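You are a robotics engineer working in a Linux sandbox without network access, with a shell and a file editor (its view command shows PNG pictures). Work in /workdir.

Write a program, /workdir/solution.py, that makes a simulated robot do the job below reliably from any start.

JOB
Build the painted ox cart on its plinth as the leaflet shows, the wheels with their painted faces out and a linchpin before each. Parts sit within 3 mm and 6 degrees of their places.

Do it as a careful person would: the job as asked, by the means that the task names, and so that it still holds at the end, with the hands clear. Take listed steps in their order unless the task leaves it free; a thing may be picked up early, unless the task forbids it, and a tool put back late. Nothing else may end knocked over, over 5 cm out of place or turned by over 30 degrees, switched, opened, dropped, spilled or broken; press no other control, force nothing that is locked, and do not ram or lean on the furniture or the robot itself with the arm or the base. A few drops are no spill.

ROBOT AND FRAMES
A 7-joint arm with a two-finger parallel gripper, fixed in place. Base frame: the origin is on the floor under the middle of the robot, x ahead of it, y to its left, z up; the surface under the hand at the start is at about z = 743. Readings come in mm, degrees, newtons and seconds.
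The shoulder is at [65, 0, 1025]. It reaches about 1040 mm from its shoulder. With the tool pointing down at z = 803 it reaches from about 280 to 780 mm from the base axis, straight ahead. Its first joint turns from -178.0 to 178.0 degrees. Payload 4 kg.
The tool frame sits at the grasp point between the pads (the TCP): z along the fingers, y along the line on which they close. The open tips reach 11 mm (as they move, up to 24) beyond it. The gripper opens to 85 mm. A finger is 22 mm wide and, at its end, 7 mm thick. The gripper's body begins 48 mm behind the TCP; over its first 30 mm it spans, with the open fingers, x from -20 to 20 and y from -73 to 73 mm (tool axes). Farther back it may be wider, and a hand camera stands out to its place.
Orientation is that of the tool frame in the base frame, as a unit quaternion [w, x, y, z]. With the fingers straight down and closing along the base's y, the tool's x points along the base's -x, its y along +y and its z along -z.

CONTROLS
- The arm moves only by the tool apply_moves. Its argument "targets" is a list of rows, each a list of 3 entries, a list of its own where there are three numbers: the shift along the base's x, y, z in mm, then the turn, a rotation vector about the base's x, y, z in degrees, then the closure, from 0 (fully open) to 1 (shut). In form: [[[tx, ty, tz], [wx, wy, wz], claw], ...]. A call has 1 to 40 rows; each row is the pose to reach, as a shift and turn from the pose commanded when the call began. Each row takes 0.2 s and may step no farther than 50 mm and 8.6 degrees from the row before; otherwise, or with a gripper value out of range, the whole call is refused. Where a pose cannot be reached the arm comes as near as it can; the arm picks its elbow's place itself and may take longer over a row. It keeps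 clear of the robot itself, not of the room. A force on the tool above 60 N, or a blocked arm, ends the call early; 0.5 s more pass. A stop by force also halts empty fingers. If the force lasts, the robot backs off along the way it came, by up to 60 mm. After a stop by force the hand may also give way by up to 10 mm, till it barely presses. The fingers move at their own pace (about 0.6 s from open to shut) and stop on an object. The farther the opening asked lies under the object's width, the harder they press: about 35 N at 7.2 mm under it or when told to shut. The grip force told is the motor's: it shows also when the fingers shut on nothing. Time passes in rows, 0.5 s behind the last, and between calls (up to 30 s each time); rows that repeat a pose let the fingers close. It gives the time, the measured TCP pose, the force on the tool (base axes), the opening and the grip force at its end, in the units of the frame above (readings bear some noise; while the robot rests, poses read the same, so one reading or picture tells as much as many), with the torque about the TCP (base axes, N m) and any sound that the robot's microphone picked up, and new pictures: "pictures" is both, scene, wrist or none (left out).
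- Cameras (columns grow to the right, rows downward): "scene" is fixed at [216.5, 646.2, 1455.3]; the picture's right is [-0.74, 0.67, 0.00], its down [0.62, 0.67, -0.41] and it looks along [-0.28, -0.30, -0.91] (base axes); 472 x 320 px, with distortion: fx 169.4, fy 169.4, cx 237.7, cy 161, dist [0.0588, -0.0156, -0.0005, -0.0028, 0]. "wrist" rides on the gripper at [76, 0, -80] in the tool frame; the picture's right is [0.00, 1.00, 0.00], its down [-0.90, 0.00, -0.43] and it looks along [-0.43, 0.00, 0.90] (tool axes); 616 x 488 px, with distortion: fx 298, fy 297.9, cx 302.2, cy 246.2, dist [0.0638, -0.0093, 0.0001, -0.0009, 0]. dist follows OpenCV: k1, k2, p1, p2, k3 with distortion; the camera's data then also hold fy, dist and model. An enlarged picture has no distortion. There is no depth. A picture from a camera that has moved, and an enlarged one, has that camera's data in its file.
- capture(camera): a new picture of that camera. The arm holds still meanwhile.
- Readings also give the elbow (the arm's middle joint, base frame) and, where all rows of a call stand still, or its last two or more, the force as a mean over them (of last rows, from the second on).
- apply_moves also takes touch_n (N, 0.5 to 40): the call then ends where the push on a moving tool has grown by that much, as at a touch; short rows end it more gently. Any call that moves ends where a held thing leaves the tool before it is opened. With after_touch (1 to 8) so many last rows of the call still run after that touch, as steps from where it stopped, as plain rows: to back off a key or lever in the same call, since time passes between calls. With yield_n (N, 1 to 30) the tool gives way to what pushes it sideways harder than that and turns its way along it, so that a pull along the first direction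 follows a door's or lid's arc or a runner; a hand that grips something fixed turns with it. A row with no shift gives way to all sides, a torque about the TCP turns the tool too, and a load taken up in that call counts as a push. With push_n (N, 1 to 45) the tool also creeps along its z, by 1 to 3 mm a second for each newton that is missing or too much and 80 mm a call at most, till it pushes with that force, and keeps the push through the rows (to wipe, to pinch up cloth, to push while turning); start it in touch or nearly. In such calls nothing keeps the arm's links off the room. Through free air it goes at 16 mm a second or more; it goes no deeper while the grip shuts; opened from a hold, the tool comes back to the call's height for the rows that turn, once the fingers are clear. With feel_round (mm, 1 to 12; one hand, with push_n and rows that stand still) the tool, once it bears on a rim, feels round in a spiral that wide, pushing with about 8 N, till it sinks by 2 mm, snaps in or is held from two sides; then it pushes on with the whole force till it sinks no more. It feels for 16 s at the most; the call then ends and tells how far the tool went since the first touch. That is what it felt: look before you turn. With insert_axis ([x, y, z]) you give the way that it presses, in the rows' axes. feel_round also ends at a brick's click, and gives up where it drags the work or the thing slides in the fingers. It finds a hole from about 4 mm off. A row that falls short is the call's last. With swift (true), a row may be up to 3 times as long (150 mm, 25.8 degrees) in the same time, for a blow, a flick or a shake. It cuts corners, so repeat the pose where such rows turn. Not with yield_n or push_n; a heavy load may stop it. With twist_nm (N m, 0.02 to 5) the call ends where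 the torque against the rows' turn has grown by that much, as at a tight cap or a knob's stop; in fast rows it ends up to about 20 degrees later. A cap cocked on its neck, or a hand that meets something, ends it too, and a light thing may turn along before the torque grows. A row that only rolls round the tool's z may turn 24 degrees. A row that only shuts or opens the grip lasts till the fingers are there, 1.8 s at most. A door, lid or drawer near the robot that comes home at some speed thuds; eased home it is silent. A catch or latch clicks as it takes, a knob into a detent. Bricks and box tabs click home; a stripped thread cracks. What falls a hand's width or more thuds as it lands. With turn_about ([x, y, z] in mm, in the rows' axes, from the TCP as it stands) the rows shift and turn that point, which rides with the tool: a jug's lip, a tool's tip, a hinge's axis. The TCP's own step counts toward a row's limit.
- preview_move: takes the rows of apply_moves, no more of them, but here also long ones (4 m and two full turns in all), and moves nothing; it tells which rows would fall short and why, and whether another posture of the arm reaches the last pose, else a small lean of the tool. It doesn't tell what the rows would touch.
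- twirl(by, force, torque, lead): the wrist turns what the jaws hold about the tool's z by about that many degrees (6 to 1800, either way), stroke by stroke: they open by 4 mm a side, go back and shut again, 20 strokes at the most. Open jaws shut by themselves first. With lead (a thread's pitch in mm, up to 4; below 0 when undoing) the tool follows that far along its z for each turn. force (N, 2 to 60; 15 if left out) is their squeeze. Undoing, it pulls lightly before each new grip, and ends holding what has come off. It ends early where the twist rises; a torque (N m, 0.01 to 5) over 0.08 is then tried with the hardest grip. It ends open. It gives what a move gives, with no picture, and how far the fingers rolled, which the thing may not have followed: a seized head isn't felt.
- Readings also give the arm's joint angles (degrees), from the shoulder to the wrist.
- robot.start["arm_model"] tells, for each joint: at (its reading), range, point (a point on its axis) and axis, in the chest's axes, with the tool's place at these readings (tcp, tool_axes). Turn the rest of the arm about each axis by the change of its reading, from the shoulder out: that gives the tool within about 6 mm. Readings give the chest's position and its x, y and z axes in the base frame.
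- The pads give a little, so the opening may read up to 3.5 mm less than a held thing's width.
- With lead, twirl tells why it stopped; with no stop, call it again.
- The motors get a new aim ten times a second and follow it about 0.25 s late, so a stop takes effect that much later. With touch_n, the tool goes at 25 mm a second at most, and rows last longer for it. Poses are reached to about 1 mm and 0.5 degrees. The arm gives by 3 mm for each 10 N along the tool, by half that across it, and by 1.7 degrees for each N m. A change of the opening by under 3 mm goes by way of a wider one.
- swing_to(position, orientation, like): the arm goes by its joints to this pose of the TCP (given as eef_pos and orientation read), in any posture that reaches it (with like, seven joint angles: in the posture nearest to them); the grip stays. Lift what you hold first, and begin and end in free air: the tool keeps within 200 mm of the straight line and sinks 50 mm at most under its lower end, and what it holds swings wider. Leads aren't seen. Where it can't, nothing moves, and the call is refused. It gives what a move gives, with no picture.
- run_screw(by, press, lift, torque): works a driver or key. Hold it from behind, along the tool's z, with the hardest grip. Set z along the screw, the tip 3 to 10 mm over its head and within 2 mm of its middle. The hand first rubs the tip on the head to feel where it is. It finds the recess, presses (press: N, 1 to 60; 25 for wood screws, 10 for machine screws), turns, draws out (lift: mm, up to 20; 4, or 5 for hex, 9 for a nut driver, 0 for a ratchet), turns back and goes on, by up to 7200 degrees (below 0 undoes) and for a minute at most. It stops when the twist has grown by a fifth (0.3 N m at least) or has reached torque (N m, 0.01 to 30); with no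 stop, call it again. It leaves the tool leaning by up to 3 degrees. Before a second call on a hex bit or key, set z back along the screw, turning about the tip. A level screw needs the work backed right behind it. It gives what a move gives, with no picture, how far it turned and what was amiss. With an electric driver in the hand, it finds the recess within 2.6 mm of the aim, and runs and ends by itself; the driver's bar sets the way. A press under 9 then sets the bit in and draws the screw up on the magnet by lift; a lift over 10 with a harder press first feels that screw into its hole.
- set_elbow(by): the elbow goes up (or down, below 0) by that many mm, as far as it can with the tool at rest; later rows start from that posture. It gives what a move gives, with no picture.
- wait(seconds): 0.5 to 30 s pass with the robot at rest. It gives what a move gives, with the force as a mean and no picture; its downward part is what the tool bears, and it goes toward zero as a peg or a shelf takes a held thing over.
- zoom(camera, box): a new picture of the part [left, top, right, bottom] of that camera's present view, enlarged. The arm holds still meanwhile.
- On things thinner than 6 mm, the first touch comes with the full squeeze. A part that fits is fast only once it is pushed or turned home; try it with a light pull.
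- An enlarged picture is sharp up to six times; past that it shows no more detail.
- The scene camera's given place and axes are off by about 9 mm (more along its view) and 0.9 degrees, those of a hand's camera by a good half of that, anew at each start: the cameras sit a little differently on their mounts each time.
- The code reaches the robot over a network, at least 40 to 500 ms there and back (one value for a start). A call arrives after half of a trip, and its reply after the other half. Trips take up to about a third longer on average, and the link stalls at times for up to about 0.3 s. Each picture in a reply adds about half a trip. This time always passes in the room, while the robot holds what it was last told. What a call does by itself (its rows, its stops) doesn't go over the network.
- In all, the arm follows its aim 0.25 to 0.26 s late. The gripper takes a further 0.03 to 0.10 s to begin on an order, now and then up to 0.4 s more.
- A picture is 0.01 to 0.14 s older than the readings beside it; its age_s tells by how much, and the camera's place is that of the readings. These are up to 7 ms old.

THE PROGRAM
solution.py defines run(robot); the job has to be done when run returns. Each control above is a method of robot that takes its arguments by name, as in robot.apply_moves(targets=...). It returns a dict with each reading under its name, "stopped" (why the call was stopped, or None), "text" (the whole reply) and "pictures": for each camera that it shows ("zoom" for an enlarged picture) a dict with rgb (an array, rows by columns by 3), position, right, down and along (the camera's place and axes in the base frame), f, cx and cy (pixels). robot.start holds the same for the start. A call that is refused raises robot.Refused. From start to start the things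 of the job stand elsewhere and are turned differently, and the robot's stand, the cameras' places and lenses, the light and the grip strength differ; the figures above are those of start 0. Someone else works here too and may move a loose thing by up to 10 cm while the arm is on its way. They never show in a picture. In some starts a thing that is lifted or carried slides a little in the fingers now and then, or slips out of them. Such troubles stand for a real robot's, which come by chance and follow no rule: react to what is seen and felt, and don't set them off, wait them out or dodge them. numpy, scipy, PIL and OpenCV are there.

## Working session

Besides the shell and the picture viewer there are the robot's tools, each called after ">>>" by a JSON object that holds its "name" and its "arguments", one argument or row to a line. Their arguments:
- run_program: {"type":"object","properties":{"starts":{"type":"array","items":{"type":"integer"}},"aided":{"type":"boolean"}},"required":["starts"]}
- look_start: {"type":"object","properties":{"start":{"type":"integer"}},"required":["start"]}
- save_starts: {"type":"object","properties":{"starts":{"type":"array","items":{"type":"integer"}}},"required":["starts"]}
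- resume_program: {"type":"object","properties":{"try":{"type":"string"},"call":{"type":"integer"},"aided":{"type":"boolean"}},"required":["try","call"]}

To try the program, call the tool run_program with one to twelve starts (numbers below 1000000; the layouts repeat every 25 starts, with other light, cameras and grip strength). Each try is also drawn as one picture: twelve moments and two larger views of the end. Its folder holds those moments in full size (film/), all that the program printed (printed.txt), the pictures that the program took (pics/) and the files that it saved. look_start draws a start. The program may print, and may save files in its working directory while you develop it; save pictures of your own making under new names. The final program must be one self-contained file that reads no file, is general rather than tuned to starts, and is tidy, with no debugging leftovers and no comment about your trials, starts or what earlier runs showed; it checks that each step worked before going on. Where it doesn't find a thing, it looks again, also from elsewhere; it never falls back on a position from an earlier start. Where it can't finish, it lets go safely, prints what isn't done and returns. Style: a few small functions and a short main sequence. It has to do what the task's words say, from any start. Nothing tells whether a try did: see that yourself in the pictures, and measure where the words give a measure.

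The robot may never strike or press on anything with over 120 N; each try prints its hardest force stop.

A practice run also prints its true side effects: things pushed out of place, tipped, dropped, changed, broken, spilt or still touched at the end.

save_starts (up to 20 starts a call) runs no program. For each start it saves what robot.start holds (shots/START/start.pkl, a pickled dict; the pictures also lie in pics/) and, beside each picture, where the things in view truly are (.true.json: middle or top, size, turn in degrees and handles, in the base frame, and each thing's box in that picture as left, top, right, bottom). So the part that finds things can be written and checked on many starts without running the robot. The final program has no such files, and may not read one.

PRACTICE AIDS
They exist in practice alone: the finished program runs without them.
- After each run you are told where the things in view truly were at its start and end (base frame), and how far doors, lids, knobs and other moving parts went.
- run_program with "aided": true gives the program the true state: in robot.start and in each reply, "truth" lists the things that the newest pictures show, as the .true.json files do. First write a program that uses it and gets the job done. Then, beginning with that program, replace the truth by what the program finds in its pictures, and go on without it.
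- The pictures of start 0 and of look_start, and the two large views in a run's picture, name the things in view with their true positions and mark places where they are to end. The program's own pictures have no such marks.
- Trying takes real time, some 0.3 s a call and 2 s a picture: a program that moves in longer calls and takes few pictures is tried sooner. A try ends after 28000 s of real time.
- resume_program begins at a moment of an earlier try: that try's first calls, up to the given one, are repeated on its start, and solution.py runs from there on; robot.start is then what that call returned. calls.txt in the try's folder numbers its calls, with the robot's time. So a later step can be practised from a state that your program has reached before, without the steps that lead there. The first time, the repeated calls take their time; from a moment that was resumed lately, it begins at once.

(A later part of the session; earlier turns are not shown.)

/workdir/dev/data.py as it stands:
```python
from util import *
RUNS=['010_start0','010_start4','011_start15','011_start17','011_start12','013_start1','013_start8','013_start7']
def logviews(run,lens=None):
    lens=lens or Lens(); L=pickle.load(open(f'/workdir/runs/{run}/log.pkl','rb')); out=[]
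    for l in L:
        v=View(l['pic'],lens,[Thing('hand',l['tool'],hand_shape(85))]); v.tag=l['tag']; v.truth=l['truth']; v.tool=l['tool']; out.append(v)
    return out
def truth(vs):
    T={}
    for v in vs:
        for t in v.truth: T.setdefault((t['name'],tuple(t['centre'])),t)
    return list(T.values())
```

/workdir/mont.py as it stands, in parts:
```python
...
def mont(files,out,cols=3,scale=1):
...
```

View /workdir/start0/pics/000_scene.png

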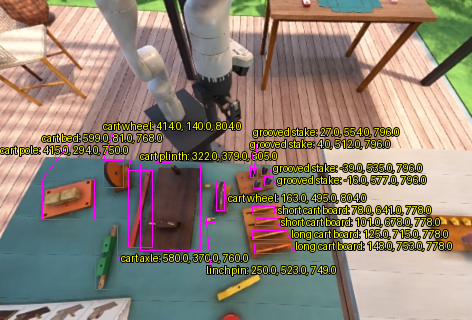

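```bash
cd /workdir; ls runs tmp runs/004_start* runs/005_start* | head -100; cat mont.py; cat shots/0/pics/*wrist.true.json | head -50; ls shots/0 shots/0/pics
```

```text
runs:
002_start1
004_start6
005_start6
006_start2
007_start2
008_start2
009_start2
010_start0
010_start1
010_start4
010_start7
011_start1
011_start12
011_start15
011_start17
011_start7
011_start8
012_start1
012_start15
013_start1
013_start7
013_start8

runs/004_start6:
calls.txt
film
film.png
pics
printed.txt
solution.py

runs/005_start6:
calls.txt
film
film.png
pics
printed.txt
solution.py

tmp:
010_start0.pkl
010_start4.pkl
011_start12.pkl
011_start15.pkl
011_start17.pkl
013_start1.pkl
013_start7.pkl
013_start8.pkl
a.png
b.png
c.png
d.png
l1.png
l2.png
sc.png
w0.png
w12.png
w4.png
wr.png
import sys,numpy as np
from PIL import Image, ImageDraw
def mont(files,out,cols=3,scale=1):
    ims=[]
    for f in files:
        im=Image.open(f).convert('RGB') if isinstance(f,str) else Image.fromarray(f)
        if scale!=1: im=im.resize((int(im.width*scale),int(im.height*scale)),Image.LANCZOS)
        if isinstance(f,str): ImageDraw.Draw(im).text((2,2),f.split('/')[-1],fill=(255,255,0))
        ims.append(np.array(im))
    H=max(i.shape[0] for i in ims);W=max(i.shape[1] for i in ims)
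    ims=[np.pad(i,((0,H-i.shape[0]),(0,W-i.shape[1]),(0,0))) for i in ims]
    while len(ims)%cols: ims.append(np.zeros_like(ims[0]))
    Image.fromarray(np.vstack([np.hstack(ims[i:i+cols]) for i in range(0,len(ims),cols)])).save(out)
if __name__=='__main__':
    mont(sys.argv[4:],sys.argv[1],int(sys.argv[2]),float(sys.argv[3]))
{"time_s": 0.0, "things": [{"name": "cart plinth", "centre": [322.0, 379.0, 805.0], "size": [176.0, 315.0, 123.0], "yaw": -44.0, "tilt": 0, "foot_top_z": [743.0, 866.0], "box": [198, 241, 401, 418]}, {"name": "cart axle", "centre": [580.0, 370.0, 760.0], "size": [192.0, 20.0, 34.0], "yaw": -129.0, "tilt": 0, "foot_top_z": [743.0, 777.0], "box": [259, 405, 321, 443]}, {"name": "cart pole", "centre": [415.0, 294.0, 750.0], "size": [16.0, 295.0, 14.0], "yaw": -42.0, "tilt": 0, "foot_top_z": [743.0, 757.0], "box": [198, 325, 317, 410]}, {"name": "cart bed", "centre": [599.0, 81.0, 768.0], "size": [112.0, 160.0, 50.0], "yaw": 64.0, "tilt": 0, "foot_top_z": [743.0, 793.0], "box": [166, 412, 200, 456]}, {"name": "cart wheel", "centre": [163.0, 495.0, 804.0], "size": [110.0, 110.0, 18.0], "yaw": 130.0, "tilt": 90, "foot_top_z": [749.0, 859.0], "box": [358, 233, 410, 300]}, {"name": "cart wheel", "centre": [414.0, 140.0, 804.0], "size": [110.0, 110.0, 18.0], "yaw": 156.0, "tilt": 90, "foot_top_z": [749.0, 859.0], "box": [158, 375, 197, 428]}, {"name": "linchpin", "centre": [181.0, 406.0, 749.0], "size": [12.0, 12.0, 38.0], "yaw": -133.0, "tilt": 90, "foot_top_z": [743.0, 755.0], "box": [312, 249, 331, 267]}, {"name": "linchpin", "centre": [250.0, 523.0, 749.0], "size": [12.0, 12.0, 38.0], "yaw": 61.0, "tilt": 90, "foot_top_z": [743.0, 755.0], "box": [380, 291, 393, 306]}, {"name": "grooved stake", "centre": [-39.0, 535.0, 796.0], "size": [18.0, 18.0, 84.0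], "yaw": -29.0, "tilt": 0, "foot_top_z": [754.0, 838.0], "box": [426, 89, 474, 117]}, {"name": "grooved stake", "centre": [-16.0, 577.0, 796.0], "size": [18.0, 18.0, 84.0], "yaw": -29.0, "tilt": 0, "foot_top_z": [754.0, 838.0], "box": [457, 112, 510, 141]}, {"name": "grooved stake", "centre": [4.0, 512.0, 796.0], "size": [18.0, 18.0, 84.0], "yaw": -29.0, "tilt": 0, "foot_top_z": [754.0, 838.0], "box": [401, 131, 441, 159]}, {"name": "grooved stake", "centre": [27.0, 554.0, 796.0], "size": [18.0, 18.0, 84.0], "yaw": -29.0, "tilt": 0, "foot_top_z": [754.0, 838.0], "box": [431, 149, 476, 180]}, {"name": "long cart board", "centre": [125.0, 715.0, 778.0], "size": [128.0, 5.0, 61.0], "yaw": -32.0, "tilt": 0, "foot_top_z": [748.0, 809.0], "box": [502, 190, 609, 276]}, {"name": "short cart board", "centre": [78.0, 641.0, 778.0], "size": [80.0, 5.0, 61.0], "yaw": -32.0, "tilt": 0, "foot_top_z": [748.0, 809.0], "box": [471, 170, 541, 232]}, {"name": "long cart board", "centre": [148.0, 753.0, 778.0], "size": [128.0, 5.0, 61.0], "yaw": -32.0, "tilt": 0, "foot_top_z": [748.0, 809.0], "box": [524, 207, 621, 291]}, {"name": "short cart board", "centre": [101.0, 678.0, 778.0], "size": [80.0, 5.0, 61.0], "yaw": -32.0, "tilt": 0, "foot_top_z": [748.0, 809.0], "box": [494, 188, 567, 248]}]}shots/0:
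pics
start.pkl

shots/0/pics:
000_scene.json
000_scene.png
000_scene.true.json
000_wrist.json
000_wrist.png
000_wrist.true.json
```

View /workdir/tmp/l1.png

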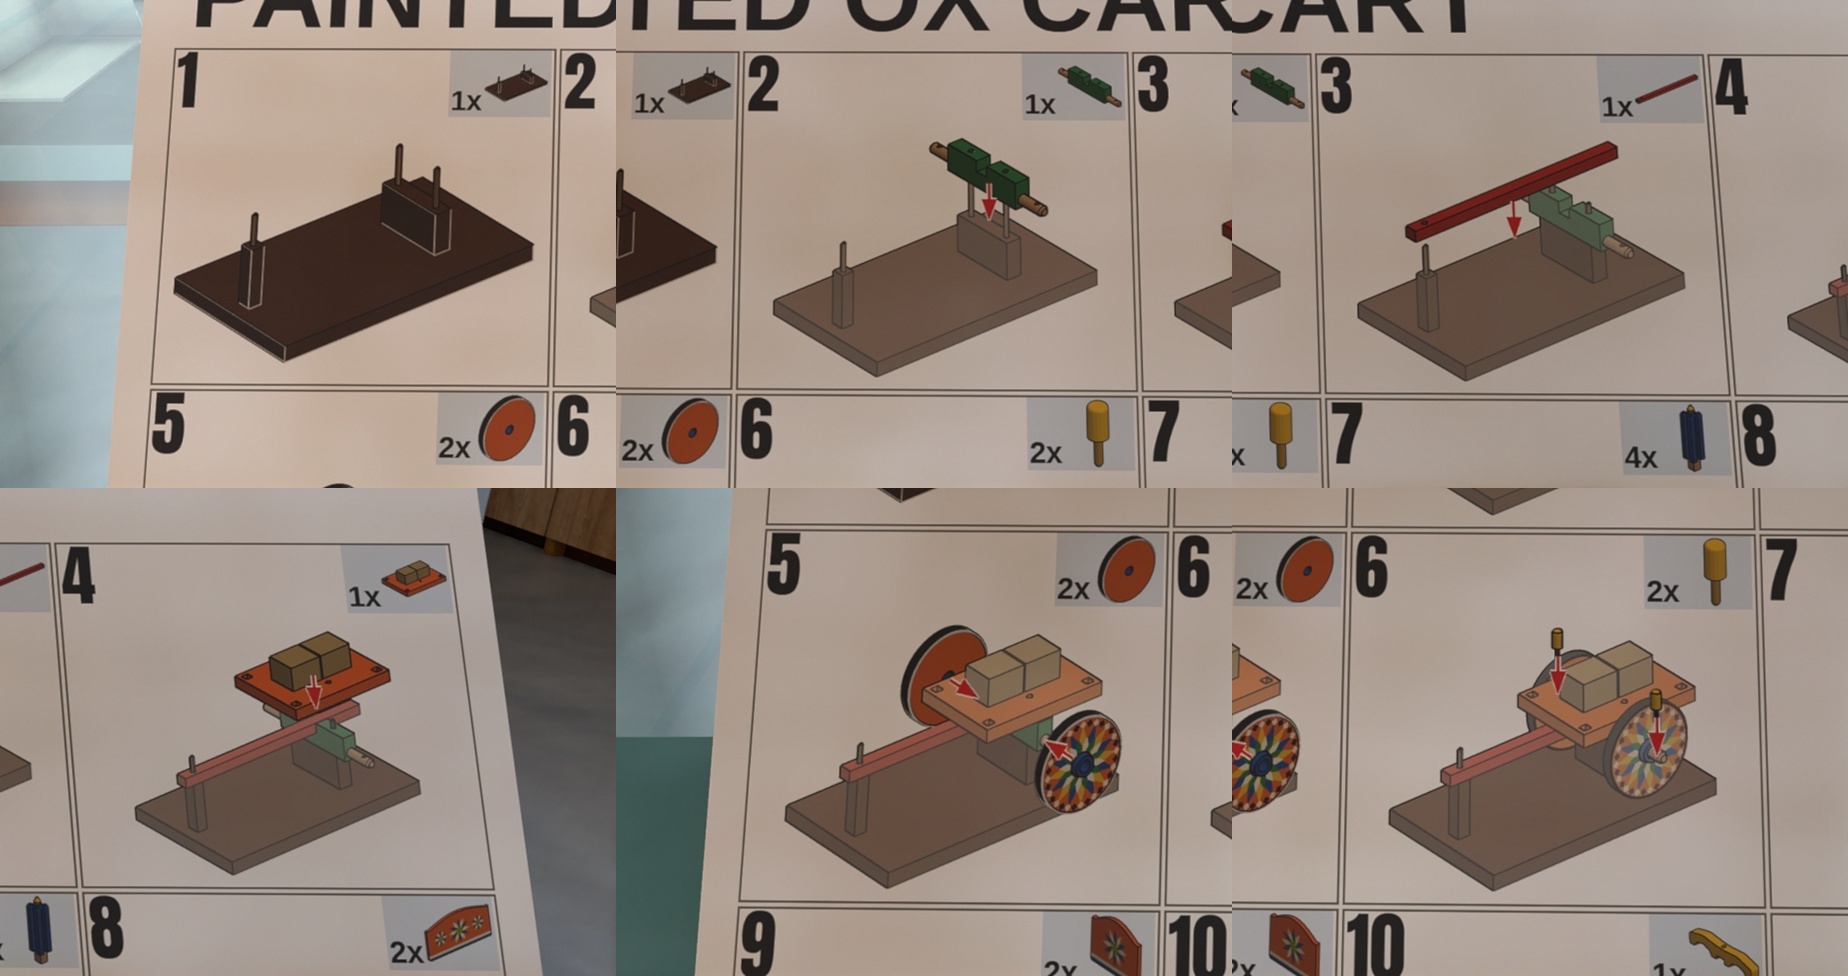

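```bash
cd /workdir/dev; cat > v1.py <<'E'
from data import *
vs=logviews('010_start0')
mont([v.rgb.astype(np.uint8) for v in vs[:9]],'../tmp/a.png',3)
E
python v1.py; cat ../runs/010_start0/calls.txt | cut -c1-200; cat ../runs/010_start0/printed.txt | head
```

```text
1 5.2 s swing_to
2 5.3 s capture
3 7.8 s swing_to
4 8.0 s capture
5 10.5 s swing_to
6 10.6 s capture
7 13.2 s swing_to
8 13.4 s capture
9 15.8 s swing_to
10 16.0 s capture
11 21.2 s swing_to
12 21.4 s capture
13 26.6 s swing_to
14 26.7 s capture
15 31.9 s swing_to
16 32.0 s capture
no reach 0 50 [ 5.53339430e+01  1.26988258e+01  0.00000000e+00  1.62089860e+02
 -5.68434189e-14 -4.47886853e+01  0.00000000e+00]
```

View /workdir/tmp/a.png

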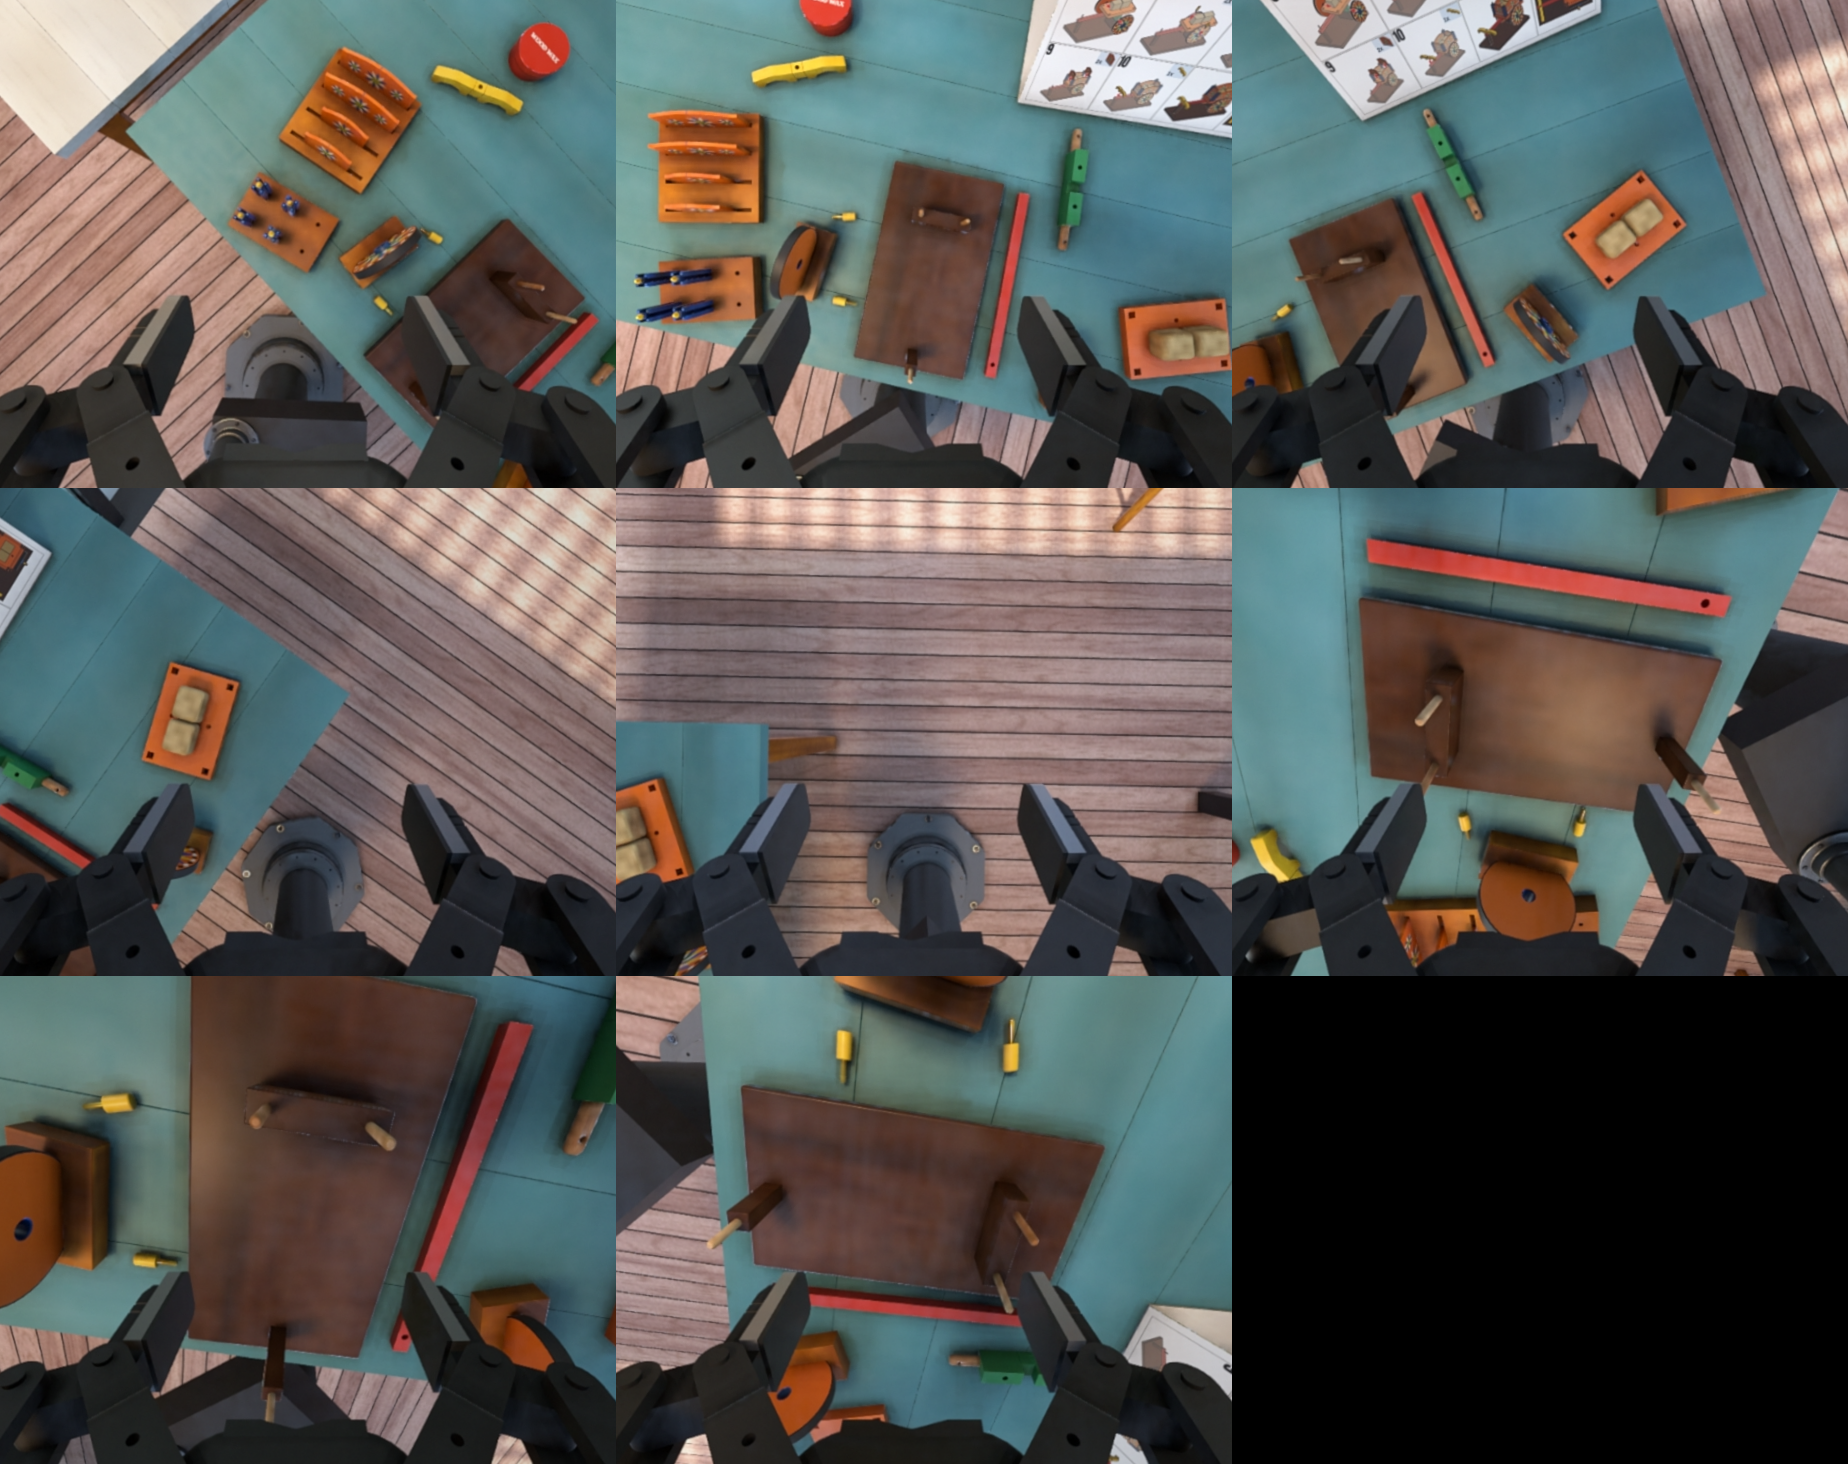

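```bash
cd /workdir/dev; cat > v2.py <<'E'
from util import *
s=pickle.load(open('../shots/0/start.pkl','rb'))
print(s['arm_model']); print(s.keys())
for i in range(25):
    s=pickle.load(open(f'../shots/{i}/start.pkl','rb'))
    T=json.load(open(f'../shots/{i}/pics/000_scene.true.json'))['things']
    print(i,min(t['foot_top_z'][0] for t in T),s['chest position'],s['eef_pos'],s['joint angles'],len(T))
E
python v2.py; sed -n 1,12p ../runs/008_start2/printed.txt | cut -c1-600; ls ../runs/008_start2
```

```text
{'at': [92.51, 9.02, -0.5, 91.86, 0.08, 79.08, 86.99], 'range': [[-175.0, 175.0], [-126.0, 126.0], [-175.0, 175.0], [2.0, 145.0], [-175.0, 175.0], [-117.0, 117.0], [-175.0, 175.0]], 'point': [[60.0, 0.0, -128.4], [65.4, 0.2, 0.0], [70.3, 33.5, 207.8], [62.5, 66.1, 415.6], [45.3, 270.2, 376.2], [39.7, 374.0, 356.2], [39.5, 374.2, 188.8]], 'axis': [[0.0, 0.0, 1.0], [-0.999, -0.0438, 0.0], [0.0069, -0.1567, -0.9876], [-0.9986, -0.0525, 0.0014], [0.0518, -0.9807, 0.1888], [-0.9986, -0.0527, 0.0], [0.0001, -0.0007, 1.0]], 'slides': [False, False, False, False, False, False, False], 'tcp': [39.5, 374.3, 46.7], 'tool_axes': [[-1.0, -0.0002, 0.0001], [-0.0002, 1.0, 0.0007], [-0.0001, 0.0007, -1.0]]}
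dict_keys(['stopped', 'text', 'time', 'eef_pos', 'orientation', 'ft_force', 'ft_torque', 'gripper_width', 'grasp_force', 'joint angles', 'elbow', 'chest position', 'chest axes', 'pictures', 'arm_model'])
0 743.0 [-0.1, 0.0, 1024.7] [39.4, 374.3, 1071.5] [92.5, 9.0, -0.5, 91.9, 0.1, 79.1, 87.0] 16
1 743.0 [-0.0, -0.1, 1024.8] [416.5, 195.1, 1044.4] [1.3, 17.7, -36.8, 89.6, 10.8, 76.4, 140.7] 16
2 743.0 [-0.0, -0.0, 1024.8] [449.8, 305.4, 1044.8] [32.5, 26.4, -9.0, 72.7, 4.0, 81.1, 138.8] 16
3 743.0 [0.1, 0.0, 1024.9] [315.3, 335.0, 1030.5] [51.1, 16.5, -1.9, 89.8, 0.6, 73.7, 127.0] 16
4 743.0 [0.0, -0.3, 1024.6] [-51.0, 372.9, 1088.5] [77.8, 13.7, -37.0, 85.9, 8.3, 83.1, 65.1] 16
5 743.0 [-0.1, -0.0, 1024.7] [293.1, 315.0, 1075.3] [53.6, 11.2, 0.4, 88.4, -0.1, 80.4, 126.8] 16
6 743.0 [0.1, -0.0, 1025.0] [514.3, -133.5, 1053.2] [10.4, 25.9, 43.3, 77.6, -17.5, 83.2, -148.0] 16
7 743.0 [0.0, -0.0, 1024.8] [543.2, -6.5, 989.4] [-31.3, 36.0, -53.2, 81.6, 28.9, 76.7, 156.8] 16
8 743.0 [-0.2, -0.2, 1024.7] [435.3, 148.3, 1059.5] [-20.7, 23.5, -61.8, 87.4, 20.8, 81.6, 137.8] 16
9 743.0 [0.1, -0.0, 1024.9] [344.7, 339.0, 988.1] [44.9, 21.5, -6.9, 91.0, 2.7, 67.7, 127.6] 16
10 743.0 [-0.3, 0.1, 1024.8] [498.2, 121.1, 1033.8] [-21.7, 34.0, -64.4, 81.6, 30.5, 83.3, 137.7] 16
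11 743.0 [-0.0, 0.1, 1024.7] [335.9, 314.0, 1060.3] [47.8, 15.1, -0.9, 86.1, 0.2, 78.7, 131.3] 16
12 743.0 [-0.1, 0.0, 1024.7] [-19.3, 375.9, 1079.0] [90.7, 10.7, -13.6, 88.7, 2.5, 80.8, 75.6] 16
13 743.0 [0.1, -0.0, 1024.6] [182.6, 422.0, 1026.7] [73.8, 19.0, 0.2, 87.0, -0.1, 74.0, 106.5] 16
14 743.0 [-0.0, 0.1, 1024.8] [316.8, 333.3, 1019.1] [50.8, 17.0, -1.8, 91.4, 0.6, 71.6, 127.3] 16
15 743.0 [0.1, -0.1, 1024.9] [445.6, 310.8, 1059.2] [36.0, 25.9, -4.6, 70.5, 2.1, 83.6, 139.6] 16
16 743.0 [-0.2, -0.2, 1024.7] [431.6, 158.4, 1025.8] [-4.9, 18.3, -37.5, 92.5, 11.5, 73.1, 145.4] 16
17 743.0 [0.1, -0.0, 1024.7] [229.8, 398.5, 1037.2] [66.5, 17.8, -0.4, 86.7, 0.1, 75.5, 113.2] 16
18 743.0 [0.2, 0.1, 1024.7] [440.8, 183.3, 988.8] [-1.8, 23.3, -38.8, 93.8, 15.4, 68.3, 139.5] 16
19 743.0 [-0.1, -0.1, 1024.8] [-16.1, 459.5, 1018.2] [93.7, 23.2, -8.3, 82.7, 3.4, 74.3, 77.8] 16
20 743.0 [-0.0, -0.1, 1024.9] [333.4, 316.5, 1051.7] [47.5, 15.4, -2.0, 87.3, 0.5, 77.3, 130.4] 16
21 743.0 [-0.1, 0.1, 1024.9] [354.6, 292.9, 1092.0] [43.0, 14.1, -2.1, 81.6, 0.5, 84.2, 134.9] 16
22 743.0 [0.0, -0.0, 1024.7] [341.4, 353.8, 1061.5] [54.4, 19.5, 4.5, 79.7, -1.6, 80.8, 130.1] 16
23 743.0 [0.2, 0.1, 1024.7] [487.5, 58.0, 1011.5] [-26.7, 26.8, -51.8, 89.3, 21.6, 74.4, 152.0] 16
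24 743.0 [0.1, -0.0, 1024.7] [416.5, 181.8, 1091.2] [-2.2, 15.7, -39.0, 83.4, 9.9, 84.3, 143.2] 16
no ik [ 624.5422841  -382.77092462  940.34413665] 50.75912822041842
85.2
85.2
0.1
0.1
34.0
calls.txt
film
film.png
log.pkl
pics
printed.txt
solution.py
```

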